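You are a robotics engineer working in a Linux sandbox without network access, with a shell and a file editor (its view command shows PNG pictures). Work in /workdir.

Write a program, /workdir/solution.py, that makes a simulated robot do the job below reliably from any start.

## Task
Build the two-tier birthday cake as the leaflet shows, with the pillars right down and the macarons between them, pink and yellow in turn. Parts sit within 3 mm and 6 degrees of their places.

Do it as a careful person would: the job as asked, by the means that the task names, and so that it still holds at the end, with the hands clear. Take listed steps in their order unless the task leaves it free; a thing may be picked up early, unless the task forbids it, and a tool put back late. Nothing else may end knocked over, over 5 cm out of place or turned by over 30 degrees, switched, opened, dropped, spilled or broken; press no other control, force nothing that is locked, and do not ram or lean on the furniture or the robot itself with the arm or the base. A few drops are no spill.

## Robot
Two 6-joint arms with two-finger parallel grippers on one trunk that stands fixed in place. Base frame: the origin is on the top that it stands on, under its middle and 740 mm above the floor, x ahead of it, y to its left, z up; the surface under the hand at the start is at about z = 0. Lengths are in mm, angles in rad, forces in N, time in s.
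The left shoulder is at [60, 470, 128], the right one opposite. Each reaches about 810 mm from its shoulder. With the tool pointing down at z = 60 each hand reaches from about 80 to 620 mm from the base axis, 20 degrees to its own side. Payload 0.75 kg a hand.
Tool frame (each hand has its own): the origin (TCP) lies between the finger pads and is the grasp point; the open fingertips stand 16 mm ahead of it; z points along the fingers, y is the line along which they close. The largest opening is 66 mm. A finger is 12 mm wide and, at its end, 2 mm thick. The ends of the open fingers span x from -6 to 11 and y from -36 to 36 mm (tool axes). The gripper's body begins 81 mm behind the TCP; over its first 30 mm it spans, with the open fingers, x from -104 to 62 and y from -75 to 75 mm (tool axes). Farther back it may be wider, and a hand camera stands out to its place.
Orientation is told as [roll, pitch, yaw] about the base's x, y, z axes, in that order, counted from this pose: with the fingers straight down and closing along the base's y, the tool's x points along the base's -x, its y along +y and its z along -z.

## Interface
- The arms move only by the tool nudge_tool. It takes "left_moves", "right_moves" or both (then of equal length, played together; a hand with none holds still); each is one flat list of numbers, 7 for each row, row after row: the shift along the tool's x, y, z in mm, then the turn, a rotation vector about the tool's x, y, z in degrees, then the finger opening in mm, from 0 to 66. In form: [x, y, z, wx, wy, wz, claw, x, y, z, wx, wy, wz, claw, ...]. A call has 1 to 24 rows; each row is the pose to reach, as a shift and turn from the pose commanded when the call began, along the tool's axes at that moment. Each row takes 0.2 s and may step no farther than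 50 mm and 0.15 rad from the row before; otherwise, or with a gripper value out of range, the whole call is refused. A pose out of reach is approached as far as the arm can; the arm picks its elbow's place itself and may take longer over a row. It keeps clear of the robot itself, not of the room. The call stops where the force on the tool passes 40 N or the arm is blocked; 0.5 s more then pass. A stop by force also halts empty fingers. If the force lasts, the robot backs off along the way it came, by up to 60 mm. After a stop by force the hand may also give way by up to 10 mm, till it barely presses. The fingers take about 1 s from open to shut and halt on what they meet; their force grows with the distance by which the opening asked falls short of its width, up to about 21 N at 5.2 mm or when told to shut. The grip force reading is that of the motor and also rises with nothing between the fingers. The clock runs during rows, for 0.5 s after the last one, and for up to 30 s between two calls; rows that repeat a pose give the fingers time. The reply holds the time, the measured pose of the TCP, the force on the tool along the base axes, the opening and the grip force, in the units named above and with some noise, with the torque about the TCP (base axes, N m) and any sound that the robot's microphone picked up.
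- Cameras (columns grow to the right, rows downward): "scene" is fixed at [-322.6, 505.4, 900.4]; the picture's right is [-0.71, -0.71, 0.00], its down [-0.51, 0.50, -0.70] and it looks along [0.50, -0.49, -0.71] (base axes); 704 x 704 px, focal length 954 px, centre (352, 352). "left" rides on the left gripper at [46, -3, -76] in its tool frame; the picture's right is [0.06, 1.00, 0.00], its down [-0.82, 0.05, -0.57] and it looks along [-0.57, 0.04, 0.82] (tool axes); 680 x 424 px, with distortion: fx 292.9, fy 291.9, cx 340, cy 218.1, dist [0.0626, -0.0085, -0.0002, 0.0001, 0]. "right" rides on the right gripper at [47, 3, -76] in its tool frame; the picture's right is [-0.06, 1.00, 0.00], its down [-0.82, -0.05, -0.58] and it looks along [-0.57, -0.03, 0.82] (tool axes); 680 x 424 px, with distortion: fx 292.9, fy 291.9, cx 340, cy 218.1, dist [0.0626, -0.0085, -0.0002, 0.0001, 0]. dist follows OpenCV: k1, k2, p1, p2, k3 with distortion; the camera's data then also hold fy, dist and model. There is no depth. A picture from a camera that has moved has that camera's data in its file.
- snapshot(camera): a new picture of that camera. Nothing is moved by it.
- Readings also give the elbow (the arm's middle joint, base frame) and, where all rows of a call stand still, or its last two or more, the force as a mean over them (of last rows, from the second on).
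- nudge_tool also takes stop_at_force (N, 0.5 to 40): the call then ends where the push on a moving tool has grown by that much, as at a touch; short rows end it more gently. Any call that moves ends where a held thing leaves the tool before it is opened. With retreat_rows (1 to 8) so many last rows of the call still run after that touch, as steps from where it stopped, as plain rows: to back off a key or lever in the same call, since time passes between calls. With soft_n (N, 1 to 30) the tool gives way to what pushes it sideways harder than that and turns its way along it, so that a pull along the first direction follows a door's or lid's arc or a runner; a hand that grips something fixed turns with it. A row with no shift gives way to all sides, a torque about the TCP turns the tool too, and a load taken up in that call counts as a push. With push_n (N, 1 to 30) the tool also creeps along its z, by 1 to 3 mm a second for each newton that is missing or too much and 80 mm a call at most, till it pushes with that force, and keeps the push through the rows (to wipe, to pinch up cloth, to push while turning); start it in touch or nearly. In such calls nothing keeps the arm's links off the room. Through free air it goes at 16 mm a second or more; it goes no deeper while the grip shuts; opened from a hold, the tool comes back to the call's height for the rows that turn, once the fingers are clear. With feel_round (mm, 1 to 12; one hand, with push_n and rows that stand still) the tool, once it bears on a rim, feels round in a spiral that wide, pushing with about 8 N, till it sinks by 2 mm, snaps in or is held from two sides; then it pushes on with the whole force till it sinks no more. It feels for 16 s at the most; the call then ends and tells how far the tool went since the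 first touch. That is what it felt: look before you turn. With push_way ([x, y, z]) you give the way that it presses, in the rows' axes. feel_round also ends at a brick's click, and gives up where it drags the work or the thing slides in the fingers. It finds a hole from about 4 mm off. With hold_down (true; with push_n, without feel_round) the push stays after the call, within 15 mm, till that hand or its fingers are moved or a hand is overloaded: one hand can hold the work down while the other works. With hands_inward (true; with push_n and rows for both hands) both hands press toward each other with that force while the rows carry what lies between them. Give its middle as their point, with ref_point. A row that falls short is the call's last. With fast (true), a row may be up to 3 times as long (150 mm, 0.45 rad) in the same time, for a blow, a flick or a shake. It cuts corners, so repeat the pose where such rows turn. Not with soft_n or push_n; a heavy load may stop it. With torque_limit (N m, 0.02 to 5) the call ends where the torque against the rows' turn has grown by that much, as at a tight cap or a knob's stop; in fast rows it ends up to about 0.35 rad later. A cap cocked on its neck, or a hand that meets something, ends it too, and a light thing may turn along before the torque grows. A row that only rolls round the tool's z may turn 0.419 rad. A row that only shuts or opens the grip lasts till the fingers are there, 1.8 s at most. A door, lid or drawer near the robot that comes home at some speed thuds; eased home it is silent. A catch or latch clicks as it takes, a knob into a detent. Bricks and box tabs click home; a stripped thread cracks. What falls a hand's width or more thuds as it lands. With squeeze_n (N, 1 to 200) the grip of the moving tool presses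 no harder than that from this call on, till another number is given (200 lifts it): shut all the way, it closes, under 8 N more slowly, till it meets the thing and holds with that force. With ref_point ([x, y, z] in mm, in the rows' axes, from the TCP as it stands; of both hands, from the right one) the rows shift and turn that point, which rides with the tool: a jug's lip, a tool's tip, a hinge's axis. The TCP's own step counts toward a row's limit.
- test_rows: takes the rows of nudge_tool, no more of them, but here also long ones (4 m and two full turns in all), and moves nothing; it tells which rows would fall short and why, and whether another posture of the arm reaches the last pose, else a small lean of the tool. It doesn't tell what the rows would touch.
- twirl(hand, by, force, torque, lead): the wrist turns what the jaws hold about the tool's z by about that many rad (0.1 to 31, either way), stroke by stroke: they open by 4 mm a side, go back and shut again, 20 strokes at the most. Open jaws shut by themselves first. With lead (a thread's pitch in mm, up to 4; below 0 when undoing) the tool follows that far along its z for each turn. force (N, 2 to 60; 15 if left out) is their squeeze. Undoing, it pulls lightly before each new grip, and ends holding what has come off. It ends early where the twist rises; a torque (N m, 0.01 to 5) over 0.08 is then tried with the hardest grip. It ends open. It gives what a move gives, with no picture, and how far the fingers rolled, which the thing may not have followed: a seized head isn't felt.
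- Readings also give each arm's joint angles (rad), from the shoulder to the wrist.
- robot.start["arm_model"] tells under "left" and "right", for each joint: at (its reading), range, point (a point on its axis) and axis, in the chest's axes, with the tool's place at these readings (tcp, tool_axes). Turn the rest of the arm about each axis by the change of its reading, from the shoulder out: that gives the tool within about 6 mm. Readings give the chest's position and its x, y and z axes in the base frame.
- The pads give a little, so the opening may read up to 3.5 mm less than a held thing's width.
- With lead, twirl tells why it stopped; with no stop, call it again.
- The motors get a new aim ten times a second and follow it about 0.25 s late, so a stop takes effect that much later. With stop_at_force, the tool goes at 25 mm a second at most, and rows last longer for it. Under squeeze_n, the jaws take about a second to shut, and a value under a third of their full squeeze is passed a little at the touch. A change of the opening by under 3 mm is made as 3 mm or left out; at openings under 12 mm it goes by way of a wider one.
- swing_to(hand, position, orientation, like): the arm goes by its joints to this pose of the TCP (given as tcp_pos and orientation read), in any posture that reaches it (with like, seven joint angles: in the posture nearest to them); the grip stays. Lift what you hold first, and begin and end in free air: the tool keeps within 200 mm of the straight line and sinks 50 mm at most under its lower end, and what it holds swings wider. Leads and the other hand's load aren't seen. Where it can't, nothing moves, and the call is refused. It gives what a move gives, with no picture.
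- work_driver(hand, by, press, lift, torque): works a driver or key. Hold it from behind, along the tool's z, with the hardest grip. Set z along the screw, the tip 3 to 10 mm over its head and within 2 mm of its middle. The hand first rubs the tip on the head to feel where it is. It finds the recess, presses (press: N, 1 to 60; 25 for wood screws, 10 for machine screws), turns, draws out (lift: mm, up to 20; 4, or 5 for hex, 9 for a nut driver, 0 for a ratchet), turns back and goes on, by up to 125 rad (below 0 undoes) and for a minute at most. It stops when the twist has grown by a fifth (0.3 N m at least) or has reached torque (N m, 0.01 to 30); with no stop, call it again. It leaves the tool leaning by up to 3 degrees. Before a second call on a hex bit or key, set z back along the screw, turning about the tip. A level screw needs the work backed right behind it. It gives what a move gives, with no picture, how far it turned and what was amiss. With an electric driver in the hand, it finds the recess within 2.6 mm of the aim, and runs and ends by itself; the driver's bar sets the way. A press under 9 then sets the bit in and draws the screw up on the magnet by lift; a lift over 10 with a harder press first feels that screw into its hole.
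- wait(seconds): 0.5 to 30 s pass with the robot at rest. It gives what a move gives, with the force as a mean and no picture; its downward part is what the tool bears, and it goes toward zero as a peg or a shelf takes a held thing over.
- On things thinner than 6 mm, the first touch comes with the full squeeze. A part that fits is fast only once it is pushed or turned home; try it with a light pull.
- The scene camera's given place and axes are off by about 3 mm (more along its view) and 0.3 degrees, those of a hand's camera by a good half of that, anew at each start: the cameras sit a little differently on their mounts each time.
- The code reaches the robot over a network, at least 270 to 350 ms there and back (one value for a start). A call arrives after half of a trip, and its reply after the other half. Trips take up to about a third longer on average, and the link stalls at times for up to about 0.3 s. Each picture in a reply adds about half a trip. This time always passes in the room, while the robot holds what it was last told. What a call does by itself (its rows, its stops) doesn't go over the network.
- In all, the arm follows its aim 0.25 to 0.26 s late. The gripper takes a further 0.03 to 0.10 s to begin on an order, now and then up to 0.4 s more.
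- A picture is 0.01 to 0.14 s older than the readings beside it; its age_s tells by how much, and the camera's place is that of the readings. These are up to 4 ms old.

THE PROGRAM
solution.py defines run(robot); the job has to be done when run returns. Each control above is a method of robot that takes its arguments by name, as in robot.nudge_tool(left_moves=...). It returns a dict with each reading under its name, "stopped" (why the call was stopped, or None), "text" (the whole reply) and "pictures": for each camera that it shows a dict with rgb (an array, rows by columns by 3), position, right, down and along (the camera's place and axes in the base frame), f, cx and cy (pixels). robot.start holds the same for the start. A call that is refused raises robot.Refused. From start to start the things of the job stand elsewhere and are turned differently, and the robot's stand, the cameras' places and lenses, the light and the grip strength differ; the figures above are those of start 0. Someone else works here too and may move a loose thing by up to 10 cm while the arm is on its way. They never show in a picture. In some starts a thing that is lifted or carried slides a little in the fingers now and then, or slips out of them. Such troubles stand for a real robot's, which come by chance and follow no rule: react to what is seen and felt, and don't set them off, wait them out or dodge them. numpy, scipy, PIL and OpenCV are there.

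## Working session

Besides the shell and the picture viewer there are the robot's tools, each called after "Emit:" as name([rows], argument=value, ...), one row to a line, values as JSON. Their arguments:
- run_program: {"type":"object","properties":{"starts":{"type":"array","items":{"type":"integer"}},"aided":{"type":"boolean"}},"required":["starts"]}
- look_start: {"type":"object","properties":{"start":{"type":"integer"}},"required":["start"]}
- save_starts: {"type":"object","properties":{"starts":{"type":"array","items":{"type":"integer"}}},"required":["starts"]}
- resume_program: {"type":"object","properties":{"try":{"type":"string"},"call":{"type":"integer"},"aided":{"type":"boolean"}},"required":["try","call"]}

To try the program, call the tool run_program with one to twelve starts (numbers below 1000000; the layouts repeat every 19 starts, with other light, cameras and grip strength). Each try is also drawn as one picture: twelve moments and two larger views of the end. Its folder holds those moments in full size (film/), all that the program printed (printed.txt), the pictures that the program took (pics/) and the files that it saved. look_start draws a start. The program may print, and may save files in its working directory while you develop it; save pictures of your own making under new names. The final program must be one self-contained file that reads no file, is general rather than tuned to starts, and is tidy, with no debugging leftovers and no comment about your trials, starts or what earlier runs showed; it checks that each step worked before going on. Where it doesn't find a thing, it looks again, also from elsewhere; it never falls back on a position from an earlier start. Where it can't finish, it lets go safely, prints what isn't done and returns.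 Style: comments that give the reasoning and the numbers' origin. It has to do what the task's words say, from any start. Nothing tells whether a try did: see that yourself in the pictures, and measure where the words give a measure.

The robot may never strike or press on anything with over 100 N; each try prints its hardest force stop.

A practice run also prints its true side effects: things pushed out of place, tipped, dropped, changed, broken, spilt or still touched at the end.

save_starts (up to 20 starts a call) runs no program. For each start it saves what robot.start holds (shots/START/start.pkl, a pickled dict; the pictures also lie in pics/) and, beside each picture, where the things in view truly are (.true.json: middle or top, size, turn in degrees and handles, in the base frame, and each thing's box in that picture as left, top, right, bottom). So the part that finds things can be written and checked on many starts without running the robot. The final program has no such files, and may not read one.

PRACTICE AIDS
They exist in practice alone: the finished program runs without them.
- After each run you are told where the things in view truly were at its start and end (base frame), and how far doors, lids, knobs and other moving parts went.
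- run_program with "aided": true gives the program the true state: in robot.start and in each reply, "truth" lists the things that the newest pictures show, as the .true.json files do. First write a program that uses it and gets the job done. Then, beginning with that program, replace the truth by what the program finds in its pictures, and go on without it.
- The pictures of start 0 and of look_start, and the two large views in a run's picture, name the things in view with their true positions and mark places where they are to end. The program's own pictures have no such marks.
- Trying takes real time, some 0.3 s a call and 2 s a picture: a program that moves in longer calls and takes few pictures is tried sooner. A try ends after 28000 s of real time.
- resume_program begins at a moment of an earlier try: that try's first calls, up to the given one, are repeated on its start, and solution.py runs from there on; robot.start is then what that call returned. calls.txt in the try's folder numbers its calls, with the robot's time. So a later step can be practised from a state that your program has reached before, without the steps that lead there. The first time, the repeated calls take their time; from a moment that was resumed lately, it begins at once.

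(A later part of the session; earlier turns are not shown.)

```bash
cd /workdir; python3 dev/verdict.py 071; for d in runs/071_*; do echo -n "${d##*/}: "; grep -h "seated top" $d/dbg.txt | sed 's/.*squash \([-0-9.]*\).*/\1/' | tr '\n' ' '; grep -h "seen droop" $d/dbg.txt | cut -c4-32 | tr '\n' ' '; grep -h "held droop" $d/dbg.txt | awk '{s+=$7;n++;g=g" "$5} END {printf "F=%.1f gap %s", s/n, g}'; echo; grep -h "SETBACK" $d/dbg.txt; done
```

```text
tart107 The cake pil 1.5/0 1.3/0 1.0/0 0.4/0 | p r+0.0 t+0.3 | p r+0.0 t+0.3 | y r-0.0 t+2.3 | y r+0.0 t+0.3 | tier 1.0 z141 yaw0 | star 1.0 z202 yaw2 tilt0 | can 0.5/185/0 0.5/185/0 0.5/185/0 1.1/185/0
tart108 The cake pil 0.6/0 0.9/0 1.4/0 0.7/0 | p r-1.0 t-0.5 | p r+0.0 t-0.5 | y r-0.0 t-1.5 | y r-0.9 t+0.5 | tier 1.4 z141 yaw0 | star 1.0 z203 yaw1 tilt0 | can 1.0/186/0 1.0/186/0 1.0/186/0 1.0/186/0
tart109 The cake pil 0.5/0 0.5/0 0.5/0 0.5/0 | p r-0.7 t-0.8 | p r-1.7 t+0.1 | y r-1.7 t+0.1 | y r-0.7 t-0.8 | tier 0.0 z141 yaw0 | star 1.0 z204 yaw-2 tilt0 | can 0.4/186/0 0.4/186/0 0.6/186/0 1.1/186/0
tart110 The cake pil 0.5/0 0.5/0 1.5/0 1.9/0 | p r+0.3 t+0.7 | p r-0.9 t-2.2 | y r-1.7 t-0.1 | y r+0.1 t-2.3 | tier 1.0 z141 yaw0 | star 1.0 z204 yaw-1 tilt0 | can 0.6/186/0 0.6/186/0 0.4/186/0 1.2/186/0
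tart111 The cake pil 0.8/0 0.8/0 1.1/0 0.8/0 | p r-0.2 t+0.2 | p r-0.5 t+2.2 | y r-1.5 t+2.1 | y r-1.0 t-0.9 | tier 0.0 z141 yaw0 | star 0.0 z203 yaw2 tilt0 | can 0.7/186/0 0.5/186/0 0.9/186/0 0.5/186/0
tart112 Not done pil 0.3/0 1.6/0 0.7/0 1.2/0 | p r-1.7 t+0.2 | p r+1.5 t+0.0 | y r+0.5 t-0.2 | y r-1.9 t+1.2 | tier 1.0 z140 yaw0 | star 11.0 z195 yaw11 tilt11 | can 321.7/45/0 283.2/45/0 208.0/45/0 0.8/194/1
tart113 The cake pil 1.5/0 1.4/0 0.8/0 0.5/0 | p r-0.7 t-0.2 | p r+0.3 t+0.7 | y r-0.8 t-1.2 | y r-0.7 t-0.2 | tier 1.0 z141 yaw1 | star 1.0 z204 yaw-3 tilt0 | can 0.4/186/0 1.2/186/0 0.4/186/0 1.1/186/0
tart114 The cake pil 1.0/0 0.0/0 0.0/0 1.0/0 | p r+0.0 t-1.0 | p r-0.0 t+1.0 | y r+0.0 t+0.0 | y r-0.0 t+1.0 | tier 0.0 z141 yaw0 | star 0.0 z204 yaw1 tilt0 | can 1.0/186/0 1.0/186/0 0.0/186/0 0.0/186/0
tart115 The cake pil 0.7/0 0.7/0 0.7/0 0.7/0 | p r+0.1 t-1.5 | p r-1.9 t-1.6 | y r+0.1 t-1.5 | y r-1.9 t-0.6 | tier 0.0 z141 yaw0 | star 0.0 z204 yaw2 tilt0 | can 0.1/186/0 0.1/186/0 1.0/186/0 0.1/186/0
tart116 The cake pil 0.7/0 1.3/0 0.3/0 1.2/0 | p r-0.8 t-0.0 | p r-0.9 t+1.0 | y r-0.8 t-1.0 | y r-1.9 t+0.9 | tier 1.0 z141 yaw0 | star 1.0 z204 yaw0 tilt0 | can 1.3/186/0 1.1/186/0 1.1/186/0 0.9/186/0
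tart117 The cake pil 0.2/0 0.2/0 1.0/0 0.9/0 | p r+1.1 t-0.8 | p r+0.1 t-0.8 | y r+0.0 t-1.8 | y r+1.2 t+1.2 | tier 0.0 z141 yaw0 | star 1.0 z204 yaw2 tilt0 | can 0.6/186/0 1.1/186/0 0.4/186/0 0.6/186/0
tart118 The cake pil 1.0/0 1.0/0 1.1/0 1.1/0 | p r+1.2 t+1.7 | p r+0.4 t-0.4 | y r-0.7 t+0.5 | y r-0.8 t+1.5 | tier 0.0 z141 yaw1 | star 1.0 z203 yaw2 tilt0 | can 1.4/186/0 0.8/186/0 1.6/186/0 0.2/186/0
071_start107: 0.022 seen droop 3.3 squash 0.194 T F=6.5 gap  11.2 11.2 11.6 11.6 11.6 11.6 11.6
071_start108: 0.006 seen droop 3.7 squash 0.190 T F=7.6 gap  11.3 11.3 11.3 11.3 11.3 11.4 11.4
!!! SETBACK the pink macaron is not where it was call 196 t 377.2
071_start109: -0.005 seen droop 5.4 squash 0.178 T F=7.5 gap  12.2 12.2 12.2 12.2 12.2 12.2 12.2
071_start110: 0.003 seen droop 3.8 squash 0.176 T F=7.3 gap  11.8 12.6 12.6 12.6 12.6 12.6 12.6
071_start111: 0.003 seen droop 7.0 squash 0.177 T F=6.8 gap  12.8 12.8 12.8 12.8 12.8 12.8 12.8
071_start112: 0.177 seen droop 5.4 squash 0.376 T F=6.2 gap  5.9 5.9 5.9 5.9 5.9 5.9 5.9 5.9
!!! SETBACK the candle does not go into its place call 666 t 1187.6
!!! SETBACK the candle does not go into its place call 719 t 1308.4
!!! SETBACK the candle does not go into its place call 795 t 1455.0
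!!! SETBACK there is no place to lay the candle aside call 796 t 1456.3
071_start113: -0.008 seen droop 8.5 squash 0.167 T F=6.3 gap  13.3 13.3 13.3 13.3 13.3 13.3 13.3
071_start114: -0.013 seen droop 7.2 squash 0.116 T F=6.9 gap  12.5 12.5 12.5 12.5 12.5 12.5 12.5
071_start115: -0.011 seen droop 7.3 squash 0.160 T F=6.6 gap  12.9 12.9 12.9 12.9 12.9 12.9 12.9 12.9
071_start116: -0.006 seen droop 0.9 squash 0.185 T F=7.2 gap  10.8 10.8 10.8 10.8 10.8 10.8 10.8
071_start117: -0.005 seen droop 2.0 squash 0.167 T F=6.9 gap  11.2 11.2 11.2 11.2 11.2 11.2
071_start118: 0.001 seen droop 8.0 squash 0.180 T F=6.9 gap  13.0 13.0 13.0 13.1 13.1 13.1 13.1
```

```bash
cd /workdir; ls; wc -l src/*; grep -v '~~MOVED\|~~TEXT' runs/071_start112/dbg.txt | cut -c1-220 | tail -120
```

```text
build.sh
dev
pics
runs
shots
solution.py
src
start0
tab.py
v
v_list.txt
   116 src/10_geo.py
   322 src/20_arm.py
   376 src/30_vision.py
   233 src/40_things.py
   180 src/50_moves.py
   180 src/55_grips.py
   219 src/60_find.py
   386 src/70_skills.py
   176 src/80_job.py
  2188 total
      hyp  0.75
      fit137 candle 0.73 top tier 0.77 star 0.08
      slip [-0.08 -0.18  0.12] [-0.39  0.11 -0.02] gap 8.6
   miss [ 1.05 26.04  0.31] agree 0.73 0.77 TRUE [339.0, 45.0, 197.0] tilt 2 yaw 121.0 est-true [ 5.3 -2.2  2.1]
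   lowered 17.0 [ 0.58 -0.03  2.01] [-1.1, -0.9, 1.6] TRUE [339.0, 45.0, 189.0] tilt 2 yaw 121.0 est-true [ 6.3 -2.   3.1]
   lowered 13.0 [-0.29  0.05 -0.8 ] [0.9, -0.4, 0.9] TRUE [339.0, 45.0, 183.0] tilt 2 yaw 121.0 est-true [ 5.4 -1.9  2.3]
   lowered 9.0 [-0.29 -0.36  0.47] [-2.3, 1.2, 0.7] TRUE [338.0, 44.0, 180.0] tilt 2 yaw 121.0 est-true [ 6.3 -1.2  2.6]
   lowered 1.0 [-0.28 -0.57  5.94] [0.6, -0.8, 4.4] TRUE [338.0, 44.0, 177.0] tilt 2 yaw 121.0 est-true [ 6.4 -1.6  3.1]
      gauge rec139.pkl 
      hyp  0.76
      fit138 candle 0.74 top tier 0.78 star 0.04
      slip [ 0.14  0.18 -0.06] [0.04 0.03 0.  ] gap 8.6
   miss [ 0.57 26.98  0.22] agree 0.74 0.78 TRUE [339.0, 45.0, 197.0] tilt 1 yaw 121.0 est-true [ 6.  -1.8  3. ]
   lowered 17.0 [0.43 0.89 4.89] [0.2, 0.6, 3.4] TRUE [339.0, 45.0, 193.0] tilt 2 yaw 121.0 est-true [ 6.1 -1.1  2. ]
!!! SETBACK the candle does not go into its place call 719 t 1308.4
      test large cake [315.42  49.73  -0.  ] -15 [0.65 0.68 0.87 0.4  0.68 0.67 0.92 0.85 0.82 0.68]
   cand [315.  48.] -15 0.21
   cand [321.   3.] 23 0.12
   cand [294.  21.] -45 0.10
   cand [330. -18.] 38 0.09
      test large cake [315.4   49.67  -0.  ] -15 [0.65 0.68 0.89 0.36 0.69 0.73 0.92 0.81 0.76 0.69]
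      test large cake [320.11   3.12   0.  ] 23 [0.05 0.1  0.11 0.43 0.1  0.02 0.   0.   0.   0.  ]
      test large cake [303.11  23.88   0.  ] -38 [0.01 0.05 0.   0.11 0.04 0.   0.   0.   0.   0.57]
      test large cake [330.46 -22.2    0.  ] 35 [0.01 0.07 0.27 0.18 0.1  0.17 0.   0.   0.   0.  ]
      test leaflet [564.88  30.54   0.  ] 1 [0.87]
      test top tier [315.43  47.91 120.13] -14 [0.69 0.54]
      test candle block [405.11 310.22   0.  ] 90 [0.86 0.74 0.67 0.75]
      test candle [405.95 269.97   4.01] 90 [0.75]
      test candle [405.78 350.22   4.  ] 90 [0.67]
      test candle [405.88 390.42   4.  ] 90 [0.79]
      test pillar block [272.71 308.3   -0.  ] -63 [0.77]
      test pillar [343.94   1.08  12.15] -15 [0.86]
      test pillar [364.35  77.36  12.41] -15 [0.36]
   cand [588. 549.] 0 0.28
   cand [624. 549.] -180 0.25
   cand [621. 528.] 150 0.23
   cand [-39.  66.] 90 0.22
   cand [-39. 105.] -90 0.22
   cand [ -42. -249.] 90 0.21
      test pillar [533.5 547.3   8. ] 89 [0.07]
      test pillar [679.46 548.42   8.  ] -90 [0.06]
      test pillar [665.27 494.93   8.  ] -117 [0.03]
      test pillar [-58.73  17.45   8.  ] -178 [0.22]
      test pillar [-62.23 146.07   8.  ] 0 [0.28]
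      test pillar [ -43.04 -302.51    8.  ] -180 [0.23]
   cand [288. 141.] -172 0.20
   cand [234.  99.] 68 0.18
   cand [267. 132.] 23 0.17
   cand [249. 117.] 105 0.13
   cand [225.  81.] -105 0.12
   cand [327. 144.] -180 0.11
      test pillar [344.1  155.63  78.  ] -82 [0.14]
      test pillar [213.49  50.12  78.  ] 158 [0.04]
      test pillar [216.89 112.85  78.  ] 112 [0.08]
      test pillar [249.46  56.02  78.  ] -178 [0.13]
      test pillar [230.12 140.07  78.  ] -10 [0.12]
      test pillar [384.12 146.69  78.  ] -93 [0.14]
      test pillar [267.83  19.73  12.  ] -15 [0.71]
      test pillar [288.17  97.65  12.42] -15 [0.77]
      test star [314.32  43.21 138.98] 79 [0.54]
      test pink macaron [297.26 -21.16  70.64] -15 [0.92]
      test yellow macaron [384.55  30.89  70.69] -15 [1.]
      test pink macaron [333.37 119.34  70.24] -15 [0.81]
      test yellow macaron [245.7   67.14  70.18] -15 [0.75]
=== STEP 10 call 745 t 1369.1 real 1799 cpu 148
      gauge rec140.pkl 
      hyp  0.62
      fit139 candle 0.34 top tier 0.71 star 0.45
      slip [-1.35 -2.22  0.51] [-3.42  1.59  0.01] gap 8.6
   miss [ 3.08 36.39  3.62] agree 0.34 0.71 TRUE [338.0, 44.0, 205.0] tilt 1 yaw 150.0 est-true [ 5.8 -4.1  4. ]
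      gauge rec141.pkl 
      hyp  0.61
      fit140 candle 0.64 top tier 0.75 star 0.43
      slip [ 0.9   1.92 -1.32] [ 3.02 -1.5   0.06] gap 8.6
   miss [ 5.93 24.    7.62] agree 0.64 0.75 TRUE [340.0, 45.0, 195.0] tilt 3 yaw 150.0 est-true [8.1 2.4 0.5]
      gauge rec142.pkl 
      hyp  0.61
      fit141 candle 0.61 top tier 0.67 star 0.48
      slip [-0.42 -0.55 -0.01] [ 0.09 -0.1   0.02] gap 8.6
   miss [ 4.9  26.13  3.23] agree 0.61 0.67 TRUE [336.0, 40.0, 195.0] tilt 5 yaw 150.0 est-true [ 6.8 -1.1  3.1]
      gauge rec143.pkl 
      hyp  0.60
      fit142 candle 0.63 top tier 0.68 star 0.44
      slip [-0.57 -0.83  0.18] [-0.5   0.22 -0.05] gap 8.6
   miss [ 0.45 25.05  0.7 ] agree 0.63 0.68 TRUE [340.0, 44.0, 195.0] tilt 1 yaw 150.0 est-true [ 6.2 -2.   2.1]
   lowered 17.0 [-0.1  -0.87  0.78] [-1.0, 0.7, 1.3] TRUE [340.0, 43.0, 187.0] tilt 1 yaw 149.0 est-true [ 6.3 -2.1  2.9]
   lowered 13.0 [-0.2  -0.86  0.12] [0.6, -0.6, 1.4] TRUE [340.0, 43.0, 182.0] tilt 1 yaw 150.0 est-true [ 6.1 -2.   3.2]
   lowered 9.0 [-0.2  -0.57  0.88] [-1.0, -0.9, 1.5] TRUE [340.0, 43.0, 179.0] tilt 1 yaw 149.0 est-true [ 6.  -1.6  2.9]
   lowered 1.0 [0.31 0.28 6.95] [-0.4, -0.8, 5.9] TRUE [341.0, 44.0, 177.0] tilt 2 yaw 150.0 est-true [ 5.6 -2.3  3.2]
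      gauge rec144.pkl 
      hyp  0.63
      fit143 candle 0.61 top tier 0.71 star 0.50
      slip [ 0.25  0.51 -0.21] [ 0.38 -0.17 -0.02] gap 8.6
   miss [ 1.6  23.24  0.56] agree 0.61 0.71 TRUE [340.0, 44.0, 195.0] tilt 1 yaw 149.0 est-true [ 6.8 -2.3  1. ]
      gauge rec145.pkl 
      hyp  0.69
      fit144 candle 0.66 top tier 0.69 star 0.43
      slip [ 0.1   0.22 -0.1 ] [ 0.23 -0.11 -0.04] gap 8.6
   miss [ 1.94 27.37  0.28] agree 0.66 0.69 TRUE [338.0, 44.0, 198.0] tilt 1 yaw 149.0 est-true [ 6.3 -2.1  2.2]
      gauge rec146.pkl 
      hyp  0.62
      fit145 candle 0.64 top tier 0.68 star 0.48
      slip [ 0.12  0.23 -0.09] [ 0.27 -0.11 -0.02] gap 8.6
   miss [ 0.75 24.35  0.29] agree 0.64 0.68 TRUE [340.0, 44.0, 194.0] tilt 1 yaw 149.0 est-true [ 6.2 -1.6  3.4]
   lowered 17.0 [0.77 0.44 2.06] [-0.1, -2.9, 1.7] TRUE [340.0, 45.0, 189.0] tilt 1 yaw 149.0 est-true [ 6.5 -2.1  3.2]
   lowered 13.0 [ 1.08 -0.57 -0.39] [1.1, -1.4, 1.7] TRUE [339.0, 44.0, 183.0] tilt 1 yaw 149.0 est-true [ 7.6 -2.   2.7]
   lowered 9.0 [ 0.36 -0.09  0.43] [1.5, -1.1, 1.6] TRUE [339.0, 44.0, 180.0] tilt 1 yaw 149.0 est-true [ 7.  -1.6  2.5]
   lowered 1.0 [ 0.81 -0.34  5.57] [1.5, -0.6, 5.4] TRUE [339.0, 44.0, 177.0] tilt 2 yaw 149.0 est-true [ 7.4 -2.1  2.8]
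      gauge rec147.pkl 
      hyp  0.52
      fit146 candle 0.45 top tier 0.70 star 0.43
      slip [-0.15 -0.21 -0.12] [-0.62  0.18 -0.02] gap 8.6
   miss [ 1.08 24.21  0.49] agree 0.45 0.70 TRUE [339.0, 44.0, 194.0] tilt 1 yaw 149.0 est-true [ 6.5 -2.3  2.9]
   lowered 17.0 [ 0.71 -0.02  1.96] [-0.1, -2.0, 1.6] TRUE [339.0, 45.0, 189.0] tilt 1 yaw 149.0 est-true [ 7.  -2.9  2.7]
   lowered 13.0 [ 0.41  0.06 -0.01] [-0.3, -3.2, 2.3] TRUE [339.0, 44.0, 183.0] tilt 1 yaw 149.0 est-true [ 6.6 -1.7  2.7]
   lowered 9.0 [ 0.22 -0.13  0.13] [1.2, -1.2, 1.6] TRUE [339.0, 44.0, 179.0] tilt 1 yaw 149.0 est-true [ 6.5 -1.8  2.8]
   lowered 1.0 [-0.13 -0.28  5.57] [0.9, -0.6, 6.3] TRUE [338.0, 44.0, 177.0] tilt 1 yaw 149.0 est-true [ 7.1 -2.2  2.3]
!!! SETBACK the candle does not go into its place call 795 t 1455.0
!!! SETBACK there is no place to lay the candle aside call 796 t 1456.3
END call 797 t 1462.3 real 1913 cpu 157
```

```bash
cd /workdir; cat src/55_grips*; cat src/70_skills*
```

```text
# ------------------------------------------------------------------------------------------------
# Choosing how to hold a part. A grip is the tool's pose in the part's frame.
# ------------------------------------------------------------------------------------------------

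HOVER = 14.0          # a part stays this far over its seat's rim while its pose is measured
STAND_OFF = 45.0      # the fingers come in, and go out, along their own line for this way
LOOK_OFF = 100.0      # from this far back they pass over anything that may have been put there
PLAY = 10.0           # how much wider than a part the fingers open next to other things
RIM_IN_HAND = np.array([PAD[0], 0, -2.4])      # 19 mm deep: the upper finger ends 4.6 mm from the cake
OPEN_FOR_PLATE, LOOSE_ON_PLATE = 27.0, 18.0
SHORT_OF_CAKE, OFF_THE_PLATE = 5.5, 26.0       # how far back the open fingers are clear of the cake, and of the plate
MOST_DROOP = np.radians(12.5)                  # to make up for more, the hand would have to reach into the macarons
ENOUGH_GAP = 10.0     # more clearance than this earns a grip nothing more


def pinch(point, axes):
    return pose(point - axes @ PAD, axes)


def rod_grips(shape):
    """Where the fingers meet nothing but the stretch of the rod that they hold."""
    room = Room([Thing(shape, pose(1000 * UP))])
    grips = [pinch(UP * height, tool_axes(np.radians(spin), np.radians(lean)))
             for height in shape.holds for spin in ((0, 90, 81, 99, 72, 108) if shape is STAR else (0,))
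             for lean in (-90, -75, -60, -45, 0, 15, 30, 45, 58, 67, 75, 82, 90, 105)]
    return [grip for grip in grips if room.gap(moved(shifted(grip, 1000 * UP), hand_balls(shape.width + 4))) > 1.2]


def lowest_finger(tool):
    return min(apply(tool, finger_corners(FINGER_ROOM[:1], 20, side))[:, 2].min() for side in (-1, 1))


def macaron_grips():
    """The fingers' ends at the lower shell, 5 mm up, so that they stay off the cake."""
    grips = [pinch(UP * 12, tool_axes(0, np.radians(lean))) for lean in (-20, 0, 15, 30, 42)]
    return [backed(grip, (5 - lowest_finger(grip)) / -grip[2, 2]) for grip in grips]


def plate_grips():
    """From the side, between two sockets: one finger under the plate, the other on its rim.

    The tier is soft. Pinching the upright rim would bear its weight on a lever of a few mm and crush
    it; this way the lever is the depth of the grip, and the fingers press with about 7 N.
    """
    grips = []
    for way, roll in itertools.product(np.radians((0, -15, 15)), (1, -1)):
        ahead = heading(way)
        axes = np.transpose([roll * np.cross(UP, ahead), roll * UP, ahead])
        grips.append(pose(UP * RIM_TOP / 2 - ahead * (PLATE_RADIUS - RIM / 2) - axes @ RIM_IN_HAND, axes))
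    return grips


def lifting(level):
    """The tool's poses that take the plate off its ring, for the level pose that would hold it there.

    Held level, the hand's rail would be in the work top. So it starts dipped, and comes level as it rises.
    The plate meanwhile tips about the far side of the ring, by up to 14 degrees, and clings to the lower
    finger. That finger trails the upper one while they dip, so they start as deep as the cake lets them.
    """
    rim, ahead, tools = apply(level, RIM_IN_HAND), level[:3, 2], []
    for rise, dip in ((0, 17), (7, 15), (13, 12), (21, 8), (28, 4), (41, 0)):
        axes = turn(np.cross(UP, ahead) * np.radians(dip)) @ level[:3, :3]
        tools.append(pose(rim + UP * rise + ahead * 4.0 - axes @ RIM_IN_HAND, axes))
    return tools


def high_way(start, goal, droop):
    """The tool's poses over a start and a goal between which the tier is carried.

    It leans back a little, so that it would rather slide into the fingers than out of them. If it
    droops more than the hand can make up for, its far edge needs more height.
    """
    pitch = min(droop, MOST_DROOP) + np.radians(4)
    height = max(start[2, 3], goal[2, 3]) + 25 + 2 * PLATE_RADIUS * max(droop - pitch, 0)
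    return [pose([*tool[:2, 3], height], turn(unit(np.cross(tool[:3, 2], UP)) * (pitch - np.arcsin(tool[2, 2]))) @ tool[:3, :3])
            for tool in (start, goal)]


def grips_of(shape):
    return rod_grips(shape) if shape in RODS else plate_grips() if shape is TIER else macaron_grips()


def spun(shape, frame):
    """The frames in which the part is the same as in this one."""
    return [frame @ pose(axes=about_z(spin)) for spin in np.radians(range(0, 360, shape.spin))]


def nearest(frames, frame):
    return max(frames, key=lambda other: np.trace(other[:3, :3].T @ frame[:3, :3]))


def is_lying(frame):
    return frame[2, 2] < 0.5


def firmness(shape, grip):
    """A part is steered best when it is held low, and seen by the hand's camera at a small lean."""
    lean = np.arctan2(-grip[2, 0], -grip[2, 2])
    if shape in RODS:
        return -1.5 * abs(lean - 0.5) - 0.02 * (apply(grip, PAD)[2] - shape.spike)
    return -2 * abs(lean - 0.1)


def ease(arm, room, stations):
    """How well an arm fits at (tool pose, opening) stations: their least clearance, less its strain.

    It counts as a strain too if the hand's camera cannot see what is between the fingers at the first of them.
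    """
    postures = []
    for tool, _ in stations:
        postures.append(arm.posture(tool))
        if postures[-1] is None or np.abs(postures[-1] - postures[-2:][0]).max() > 1.0:
            return -np.inf
    gap = ENOUGH_GAP
    for angles, (_, opening) in zip(postures, stations):
        gap = min(gap, room.gap(arm_balls(arm, angles, opening)))
        if gap < 1.0:
            return -np.inf
    # Small moves come out coarse near the straight wrist, and with the wrist rolled far round.
    strain = 6 * max(0.0, 0.7 - min(angles[4] for angles in postures)) + 0.5 * abs(postures[0][3]) + 0.2 * abs(postures[0][5])
    strain += 0.35 * max(0.0, 8 - min(arm.own_gap(angles) for angles in postures))
    tool, opening = stations[0]
    between_fingers = apply(tool, PAD + np.outer(np.linspace(-0.4, 0.4, 5), [0, opening, 0]))
    strain += 6 * np.mean(~room.in_sight(apply(tool, arm.camera[:3, 3]), between_fingers))
    # What has gone wrong from one side is rather tried from another, some 20 degrees off at least.
    return gap - strain - 4 * sum(any(span(tool, spot) < 100 for tool, _ in stations) for spot in arm.shunned)


def taking(thing, grip):
    """The tool's pose for a grip, drawn back where the fingers would go into what the part lies on."""
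    tool, level = thing.frame() @ grip, CAKE_TOP * (getattr(thing.holder, "shape", None) is CAKE)
    return backed(tool, max(0.0, level + 0.5 - lowest_finger(tool)) / max(-tool[2, 2], 0.3))


def raised(tool):
    """Fingers that are meant to come near to what a part lies on are judged higher up."""
    return shifted(tool, 7 * UP)


def best_pick(arm, room, thing, grip):
    """The ease and the tool's pose of the best way round to take a part with this grip."""
    shape, choices = thing.shape, []
    for frame in spun(shape, np.eye(4)):
        tool, wide = taking(thing, frame @ grip), shape.width + PLAY
        stations = [(backed(tool, way), wide) for way in np.linspace(0, LOOK_OFF, 5)[1:]]
        if is_lying(thing.frame()):
            if abs(tool[2, 1]) < 0.34 and tool[2, 2] < -0.6:
                choices.append((ease(arm, room, [(raised(tool), wide)] + stations) + 4 * tool[2, 2] ** 2 - 8 * abs(tool[2, 1]) - 4, tool))
        else:
            stations = [(tool if shape.spike else raised(tool), wide), (shifted(tool, UP * (shape.spike + 20)), shape.width)] + stations
            choices.append((ease(arm, room, stations), tool))
    return best(choices)


def best_setting(arm, room, shape, seat, grip):
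    """The ease and the part's pose of the best way round to set it down with this grip."""
    choices = []
    for frame in spun(shape, seat):
        tool, rise, wide = frame @ grip, shape.spike + HOVER, shape.width + PLAY
        stations = [(tool if shape.spike else raised(tool), wide), (shifted(tool, UP * rise), shape.width + 2),
                    (backed(tool, STAND_OFF), wide), (backed(tool, STAND_OFF / 2), wide),
                    (shifted(tool, UP * (rise + 7) / 2), shape.width + 2)]
        choices.append((ease(arm, room, stations), frame))
    return best(choices)


def best_carrying(arm, room, frame, seat):
    """The ease and the grip with which an arm best takes the tier from this pose to its seat."""
    choices = []
    for grip in plate_grips():
        for start in spun(TIER, frame):
            lift, end = lifting(start @ grip), nearest(spun(TIER, seat), start) @ grip
            high, over = high_way(lift[-1], shifted(end, UP * (TIER.spike + HOVER)), MOST_DROOP / 2)
            tools = [backed(lift[0], LOOK_OFF), lift[0], lift[-1], *(between(high, over, k / 4) for k in range(5)),
                     end, backed(end, OFF_THE_PLATE)]
            score = ease(arm, room, [(tool, OPEN_FOR_PLATE) for tool in tools]) - 4 * abs(grip[1, 2])
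            choices.append((score, inverse(frame) @ start @ grip))
    return best(choices)


# ------------------------------------------------------------------------------------------------
# Handling
# ------------------------------------------------------------------------------------------------

# How far a part may sit from where it was gripped (mm and rad, in the tool's axes), and from where it
# was seen to have slipped to. The pads centre it in y.
AS_GRIPPED = np.array([0.6, 0.5, 0.6, 0.01, 0.01, 0.01])
AS_SLIPPED = np.array([2.5, 0.6, 2.5, 0.02, 0.06, 0.02])
WIDE_VIEW = (290, 340, 400)      # from this far a camera has all of a cake in its picture
NEAR_VIEW = (150, 190, 240, 300)
# N of squeeze. Cake and macarons dent from 7 N on, and the fingers yield only to 2 N more than their limit.
FULL_SQUEEZE, MACARON_SQUEEZE, LIFTING_SQUEEZE, CARRYING_SQUEEZE = 200.0, 4.0, 4.9, 5.6
LEAST_GAP = 0.35        # of a held part's width; pads and soft parts give, and the opening is read at the tips
CARRIED_SQUASH = 0.19   # the tier is this much lower while it hangs in the fingers, and springs back
# Guesses at how a part has slipped: its slide down and away from the camera (mm), its swing (rad), and the odds of that.
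SLIPS = ((0, 0, 0, 0.85), (10, 0, 0, 0.85), (0, -8, 0, 0.7), (0, 8, 0, 0.7),
         *((slide, 0, swing, 0.7) for slide in (0, 10) for swing in (-0.3, 0.3)))
# A drooping plate pries the fingers apart: they read LEVEL_GAP if it is level, and its rim is 20 mm deep in them.
LEVEL_GAP, DROOP_PER_MM = 10.3, 1 / 20


def in_hand(arm, local, spread):
    """Expects the held part at this pose in the tool's frame, but for a slide on the pads and a turn about them."""
    thing = arm.held
    thing.put(arm.tool @ local, arm, thing.error.value[6])
    thing.doubt(spread + np.eye(6)[3] * 0.05 * (thing.shape is TIER), arm.tool[:3, :3], apply(inverse(local), PAD))
    # It sinks most easily along itself, and the star can roll about its stick.
    thing.error.cov[2, 2] += 1.0
    thing.error.cov[5, 5] += 0.04 ** 2 * (thing.shape is STAR)
    return thing


def droop_in(arm):
    return DROOP_PER_MM * max(arm.read_gap - LEVEL_GAP, 0) * arm.keeps_level


def mismatch(thing, frame, seat):
    """How far a part's pose is from its seat: its middle sideways and upward in mm, and its turn in degrees."""
    offset, middle = inverse(seat) @ frame, UP * thing.shape.long / 2
    shift = apply(offset, middle) - middle
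    twist = wrap(np.degrees(bearing(offset[:3, 0])), thing.shape.spin) if thing.shape.spin > 15 else 0
    return length(shift[:2]), shift[2], np.hypot(np.degrees(np.arccos(min(offset[2, 2], 1))), twist)


def seat_on(base, seat):
    """A seat's pose in the base frame; it sinks with its base's squash."""
    return shifted(base.frame() @ seat, -UP * base.error.value[6] * (TIER_TOP - 8))


class Handler(Finder):
    """Takes parts and sets them down, looking at each step."""

    lift = None       # the tool's poses with which the tier was last lifted
    droop = 0.0       # how far it hung down when that was last felt

    def choose_pick(self, things, seat, least=-np.inf, gone=()):
        """The part, the arm and the tool's pose that serve best to fill a seat, if their score is over `least`."""
        shape = things[0].shape
        grips = sorted(grips_of(shape), key=lambda grip: -firmness(shape, grip))
        room, rooms = self.room([*things, *gone]), {thing: self.room([thing, *gone]) for thing in things}
        found = (least, None)
        near, far = sorted(self.arms, key=lambda arm: length(arm.shoulder - things[0].place))
        for (arm, detour), grip in itertools.product(((near, 0), (far, 2)), grips):
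            merit = firmness(shape, grip) - detour
            if found[0] < ENOUGH_GAP - 1.5 + merit:
                setting = best_setting(arm, room, shape, seat, grip)[0]
                for thing in things if setting + merit > found[0] else ():
                    picking, tool = best_pick(arm, rooms[thing], thing, grip)
                    found = best([found, (min(setting, picking) + merit, (thing, arm, tool))])
        return found if found[1] else NONE

    def watch(self, arm, tools, targets, distances):
        """Posts the other hand's camera where it sees the targets from across this hand's own view.

        This hand will go through these poses meanwhile; the first is the one to be seen best.
        Returns the arms whose cameras see the work.
        """
        helper, targets = self.other(arm), np.atleast_2d(targets)
        busy = [arm.solve(tool, arm.angles) for tool in tools]
        own = heading(bearing(targets.mean(axis=0) - apply(tools[0], arm.camera[:3, 3])))
        helper.opening = WIDE_OPEN
        if self.post(helper, targets, lambda sight: 2 * abs(np.cross(sight, own)[2]) - 2 * abs(sight[2] + 0.6), distances, busy):
            return [arm, helper]
        dbg('   NO HELPER')
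        return [arm]

    # Taking and letting go

    def close_in(self, arm, thing, grip, ways, eyes):
        """Brings the open fingers around a part, with a look at it from each of these ways back."""
        # A rod's distance hardly shows from the side; that of its block and the other rods in it does.
        base = thing.holder if getattr(thing.holder, "shape", None) in BLOCKS else thing
        for way in ways:
            self.move(arm, backed(taking(thing, grip), way))
            doubt = 3.0 if way == ways[0] else 1.5
            group = [on_top(base, doubt, 0.01 * doubt * (base.shape.spin > 15 or is_lying(base.frame())))]
            group += [on_top(rod, 0.4) for rod in self.riders(base)]
            views = [self.look(eye, arm) for eye in eyes]
            # Far from the cake an arm may be 1.5 mm higher or lower than is thought; that must not pass for distance.
            views[0].error.cov[:3, :3] += np.outer(arm.tool[2, :3], arm.tool[2, :3]) * 1.5 ** 2
            dbg('      close', record(self, views, [thing, *(other for other in group if other is not thing)]))
            if best_agreement(self.measure(views, group), thing) < BORNE_OUT:
< truncated lines 283-320 >
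... def trial(local, spread, reaches):
            tally = self.match(views, [in_hand(arm, local, spread)], reaches)
            for view in views:
                view.error.value = view.arm.bias.copy()
            count = sum(borne_out.sum() for _, borne_out in tally.values())
            return agreement(tally, thing), agreement(tally, thing) * np.sqrt(count)

        thing, (was, spread) = arm.held, arm.hold
        hinge, down = np.eye(3)[0 if thing.shape is TIER else 1], -arm.tool[2, :3] * [1, 0, 1]
        share, score = trial(was, spread, (8, 4, 2))
        found, points = (score, arm.hold), thing_balls(thing.shape)[:, :3]
        sights = np.array([unit(point - arm.camera[:3, 3]) for point in apply(was, points)])
        for slide, away, swing, odds in SLIPS:
            if share < (0.6 if swing or away else 0.85):
                pivot = PAD + slide * down + away * unit(PAD - arm.camera[:3, 3])
                seen, score = trial(pose(pivot, turn(hinge * swing)) @ pose(-PAD) @ was, 2 * AS_SLIPPED, (24, 12, 4, 2))
                # A change along the line of sight hardly shows, and is too easily imagined.
                if np.linalg.norm(np.cross(apply(thing.local, points) - apply(was, points), sights), axis=1).mean() < 2.0:
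                    seen, odds = 0, 0.58
                share, found = max(share, seen), best([found, (odds * score, (thing.local, AS_SLIPPED))])
        dbg('      hyp', 'SLIPPED' * (found[1] is not arm.hold), '%.2f' % share)
        arm.hold = found[1]

    def gauge(self, arm, eyes, others=()):
        """Measures how a part sits in the fingers, along with other things that are in view."""
        thing, views = arm.held, [self.look(eye, arm) for eye in eyes]
        if not self.holds(arm, thing.shape):
            raise Trouble(f"the {thing.shape.name} has slipped out")
        dbg('      gauge', record(self, views, [thing, *others]), (was := arm.hold[0]) is None or '')
        self.note_slip(arm, views)
        tally = self.measure(views, [in_hand(arm, *arm.hold), *others])
        if thing.shape is TIER:       # it keeps sinking a little
            arm.hold = (thing.local, AS_SLIPPED)
        dbg('      slip', apply(inverse(was) @ thing.local, apply(inverse(was), PAD)) - apply(inverse(was), PAD), np.degrees(turn_of(inverse(was) @ thing.local)), 'gap', arm.read_gap)
        if best_agreement(tally, thing) < 0.3:
            raise Trouble(f"the {thing.shape.name} is not to be seen in the fingers")
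        return tally

    def pick(self, arm, thing, tool):
        shape, grip = thing.shape, inverse(thing.frame()) @ tool
        self.rest(self.other(arm))
        # The fingers open as wide as leaves them no less room outside than inside.
        room = self.room([thing])
        arm.opening = shape.width + max((18, 14, PLAY), key=lambda play: min(
            play / 2, room.gap(moved(raised(tool), hand_balls(shape.width + play))) + 1))
        self.travel(arm, backed(tool, LOOK_OFF))
        self.close_in(arm, thing, grip, (LOOK_OFF, STAND_OFF, 14.0), [arm])
        rise = 12 if is_lying(thing.frame()) or not shape.spike else shape.spike + 14
        self.shut_on(arm, thing, FULL_SQUEEZE if shape in RODS else MACARON_SQUEEZE)
        if not self.move(arm, shifted(arm.tool, UP * rise), step=10.0):
            raise Trouble(f"the {shape.name} did not come up")
        self.gauge(arm, [arm])

    def pick_tier(self, seat):
        tier = self.tier
        if tier not in self.things or self.cake not in self.things:
            raise Trouble("a cake is not to be seen")
        room = self.room([tier])
        choices = [(best_carrying(arm, room, tier.frame(), seat), arm) for arm in self.arms]
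        (_, grip), arm = max(choices, key=lambda choice: choice[0][0] - 0.005 * length(choice[1].shoulder - tier.place))
        if grip is None:
            raise Trouble("neither hand can bring the top tier to its place")
        dbg('PICK tier', arm.side, _, np.degrees(bearing((tier.frame() @ grip)[:3, 2])), grip[2, 1], 'call', self.robot.n, self.robot.t)
        lift = lifting(tier.frame() @ grip)
        self.rest(self.other(arm))
        arm.opening = OPEN_FOR_PLATE
        self.travel(arm, backed(lift[0], 70))
        eyes = self.watch(arm, [lift[0], lift[-1]], tier.place + UP * 52, WIDE_VIEW)
        self.close_in(arm, tier, inverse(tier.frame()) @ backed(lift[0], SHORT_OF_CAKE), (66, 27), eyes)
        self.lift = lifting(tier.frame() @ grip)
        self.lift_tier(arm)
        self.droop, arm.hold = 0.0, (inverse(grip), AS_SLIPPED)
        self.feel_droop(arm)
        self.gauge(arm, eyes)
        dbg('   seen droop %.1f squash %.3f' % (np.degrees(np.arccos(min(tier.frame()[2, 2], 1))), tier.error.value[6]), self.robot.near(tier))
        return arm

    def lift_tier(self, arm):
        """Takes the tier off its ring, from where the open fingers are around its rim."""
        # Closing fingers jump on by 3 mm at the touch, which would crush a plate that lies flat in them. So they
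        # first tip it up loosely; then such a jump only lifts its far side.
        self.grip(arm, LOOSE_ON_PLATE, squeeze_n=FULL_SQUEEZE)
        self.move(arm, self.lift[0], step=2.0)
        self.move(arm, *self.lift[1:4], step=3.0)
        self.shut_on(arm, self.tier, LIFTING_SQUEEZE)
        self.take(self.robot.wait(seconds=1.0))
        # Once they have borne its weight they follow it gently. Rocking it down and up again then works its rim
        # 3 mm deeper into their taper, so that the weight pries less at them.
        self.roll(arm, (4, 3, 2, 1, 2, 3, 4, 5))
        # A limit nearer to what it pries with lets them yield less to a jolt; one over that would crush it.
        self.grip(arm, 0, squeeze_n=float(np.clip(arm.squeeze - 0.7, LIFTING_SQUEEZE, CARRYING_SQUEEZE)))

    def roll(self, arm, stages):
        """Goes through stages of the tier's lift. Its rolling rim can pass for a slip, which stops a call."""
        for stage in stages:
            for _ in range(3):
                if self.move(arm, self.lift[stage], step=2.0):
                    break

    def feel_droop(self, arm):
        """Follows how the tier hangs in the fingers by how far it has pried them apart."""
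        dbg('   held droop %.1f gap %.1f gf %.1f' % (np.degrees(droop_in(arm)), arm.read_gap, arm.squeeze))
        if droop_in(arm) > MOST_DROOP or not self.holds(arm, TIER):
            raise Trouble("the top tier is not held well")
        hinge = arm.tool[:3, :3].T @ np.cross(UP, arm.tool[:3, 2])
        arm.hold = (pose(PAD, turn(hinge * (droop_in(arm) - self.droop))) @ pose(-PAD) @ arm.hold[0], AS_SLIPPED)
        self.droop = droop_in(arm)
        self.tier.put(arm.tool @ arm.hold[0], arm, CARRIED_SQUASH)

    def carry(self, arm, *corners):
        """Moves the tier a short way at a time, so that it is felt in time if it sags."""
        for corner in corners:
            start = arm.tool
            for part in np.linspace(0, 1, int(span(start, corner) / 80) + 2)[1:]:
                if not self.move(arm, between(start, corner, part), step=10.0):
                    raise Trouble(f"the {arm.side} arm was held up on its way")
                self.feel_droop(arm)

    def put_back(self, arm):
        """Undoes the tier's lift. The fingers open half way down, for rolling back would wring the plate."""
        stand, lift = shifted(self.riser.frame(), UP * RISER_TOP), self.lift
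        if length((arm.tool - lift[-1])[:2, 3]) > 15:
            self.move(arm, *high_way(arm.tool, lift[-1], droop_in(arm)), step=8.0)
        self.roll(arm, (5, 4, 3, 2))
        arm.held = None
        self.tier.put(stand, squash=0.02)
        self.tier.may_lean = True       # the ring may have been dragged to under one of its sockets
        self.grip(arm, LOOSE_ON_PLATE)
        self.move(arm, *lift[1::-1], backed(lift[0], SHORT_OF_CAKE), step=3.0)
        self.grip(arm, OPEN_FOR_PLATE)
        self.move(arm, backed(arm.tool, 70), step=8.0)

    # Setting down

    def lay_aside(self, arm):
        """Lowers a part onto a free spot of the work top, so that it does not fall when let go."""
        if arm.keeps_level:
            return self.put_back(arm)
        thing, side = arm.held, np.sign(arm.shoulder[1])
        room, found, balls = self.room(), NONE, thing_balls(thing.shape)
        for x, y, spin in itertools.product(range(120, 421, 30), range(80, 411, 30), range(-180, 180, 45)):
            tool = pose([x, side * y, 0], about_z(np.radians(spin)) @ arm.tool[:3, :3])
            lowest = moved(tool, np.vstack([moved(thing.local, balls), hand_balls(thing.shape.width + PLAY)]))
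            tool = shifted(tool, UP * (1 - (lowest[:, 2] - lowest[:, 3]).min()))
            around = room.distances(apply(tool @ thing.local, balls[:, :3])).min()
            if min(around, 110) > found[0]:
                fits = ease(arm, room, [(raised(tool), 40), (shifted(tool, 50 * UP), 40), (backed(tool, STAND_OFF), 40)])
                found = best([found, (min(around, 110) + fits - ENOUGH_GAP, tool)])
        if found is NONE:
            raise Trouble(f"there is no place to lay the {thing.shape.name} aside")
        self.travel(arm, shifted(found[1], 50 * UP))
        self.move(arm, found[1], step=5.0)
        self.let_go(arm)

    def set_down(self, arm, base, seat):
        """Puts the held part into its seat, which is a pose in the frame of the base."""
        thing = arm.held
        shape = thing.shape
        if shape is TIER:
            frame = nearest(spun(shape, seat_on(base, seat)), thing.frame())
        else:
            frame = best_setting(arm, self.room(), shape, seat_on(base, seat), inverse(thing.local))[1]
        seat = seat @ inverse(seat_on(base, seat)) @ frame

        def tool_at(rise):
            return shifted(seat_on(base, seat), UP * rise) @ inverse(thing.local)

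        def miss():
            # The rods that are in the base help to tell where it is. They themselves stay as they were measured.
            marks = [rod.doubt([0.7, 0.7, 0.3, 0.01, 0.01, 0]) for rod in self.riders(base) if rod.shape in RODS]
            tally = self.gauge(arm, eyes, [on_top(base, 2.0, 0.005), *marks])
            for rod in marks:
                rod.error.value[:] = 0
            if best_agreement(tally, base) < BORNE_OUT:
                raise Trouble(f"the {base.shape.name} is not where it was")
            dbg('   miss', np.round(mismatch(thing, thing.frame(), seat_on(base, seat)), 2), 'agree %.2f %.2f' % (agreement(tally, thing), agreement(tally, base)), self.robot.near(thing))
            return mismatch(thing, thing.frame(), seat_on(base, seat))

        if shape is TIER:
            self.rest(self.other(arm), priority=False)
            self.carry(arm, *high_way(arm.tool, tool_at(shape.spike + HOVER), self.droop))
            self.carry(arm, tool_at(shape.spike + HOVER))
        else:
            # The large cake may have been moved; that is seen from above all that stands on it.
            if base is self.cake and self.try_travel(arm, tool_at(shape.spike + LOOK_OFF)):
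                tally = self.match([self.look(arm, arm)], [on_top(base, 3.0, 0.005)], (12, 7, 4, 2))
                dbg('      high %.2f' % agreement(tally, base, BORNE_OUT), base.error.value[:2])
                base.error.value[:] = 0
                if agreement(tally, base, BORNE_OUT) < 0.2:
                    raise Trouble("the large cake is not where it was")
            self.travel(arm, tool_at(shape.spike + HOVER))
        rim = apply(frame, UP * shape.spike)
        if shape in RODS:
            targets = rim + np.outer([2, 7, 12, 22, 30], UP)
        else:
            targets = rim + (ring(60, 25, 8) if shape is TIER else ring(18, 12, 12))
        tools = [tool_at(shape.spike + 3), tool_at(0), backed(tool_at(0), STAND_OFF)]
        eyes = self.watch(arm, tools, targets, WIDE_VIEW if shape is TIER else NEAR_VIEW)
        miss()
        # Each small move ends a little differently, so what is not good enough is tried again.
        misses = 0
        for attempt in range(8):
            if misses > 2:
                raise Trouble(f"the {shape.name} does not go into its place")
            over = tool_at(shape.spike + (3.5 if shape.spike else 2.5))
            self.move(arm, over, step=6.0)
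            self.settle(arm, over, thing.local[:3, 3], tries=3)
            sideways, rise, angle = miss()
            tip = length((thing.place - seat_on(base, seat)[:3, 3])[:2]) if shape.spike else sideways
            if tip > 0.9 + 0.15 * attempt or angle > 2.0 + 0.2 * attempt:
                continue
            # The cake is never pressed: parts are let go just over their seat, and settle by their weight.
            if self.lower(arm, tool_at) if shape.spike else rise < 4.5:
                if shape is not TIER or miss()[1] < 3.5:
                    break
            if shape.spike:       # it was held up, so it is not quite where it was thought to be
                arm.hold, misses = (thing.local, AS_SLIPPED), misses + 1
        else:
            raise Trouble(f"the {shape.name} could not be aimed at its place")
        self.let_go(arm, base)
        thing.put(nearest(spun(shape, seat_on(base, seat)), base.frame()), base, 0.02 * (shape is TIER))
        self.check_seats([self.look(eye) for eye in eyes], base, [thing])

    def lower(self, arm, tool_at):
        """Goes down in stages, short ones at first. The arm gives about 1 mm for each newton, so it lags
        where the part is held up, well before that dents the cake; then it goes back."""
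        spike = arm.held.shape.spike
        for rise in [spike - way for way in (5, 9, 13, 28, 43) if way < spike - 2] + [1.0]:
            free = self.move(arm, tool_at(rise), step=4.0)
            dbg('   lowered %.1f' % rise, arm.tool[:3, 3] - tool_at(rise)[:3, 3], self.robot.last[arm.side + '_contact_force'], self.robot.near(arm.held))
            if not free or arm.tool[2, 3] - tool_at(rise)[2, 3] > 4.0:
                self.move(arm, tool_at(spike + 6), step=5.0)
                return False
        return True

    def check_seats(self, views, base, things):
        """Measures how parts sit in their base. One that is not there is no longer known."""
        for thing in things:
            thing.doubt([2, 2, 2, 0.04, 0.04, 0.06 * (thing.shape.spin > 15)], pivot=UP * thing.shape.spike)
        dbg('      check', record(self, views, [on_top(base, 1.5, 0.005), *things]))
        tally = self.measure(views, [on_top(base, 1.5, 0.005), *things])
        for thing in things:
            dbg('   seated', thing.shape.name, thing.local[:3, 3], np.degrees(turn_of(thing.local)), 'squash %.3f' % thing.error.value[6], 'agree %.2f %.2f' % (agreement(tally, thing), agreement(tally, base)), self.robot.near(thing))
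            if best_agreement(tally, thing, BORNE_OUT) < 0.3:
                raise Trouble(f"a {thing.shape.name} is not where it was put")
```

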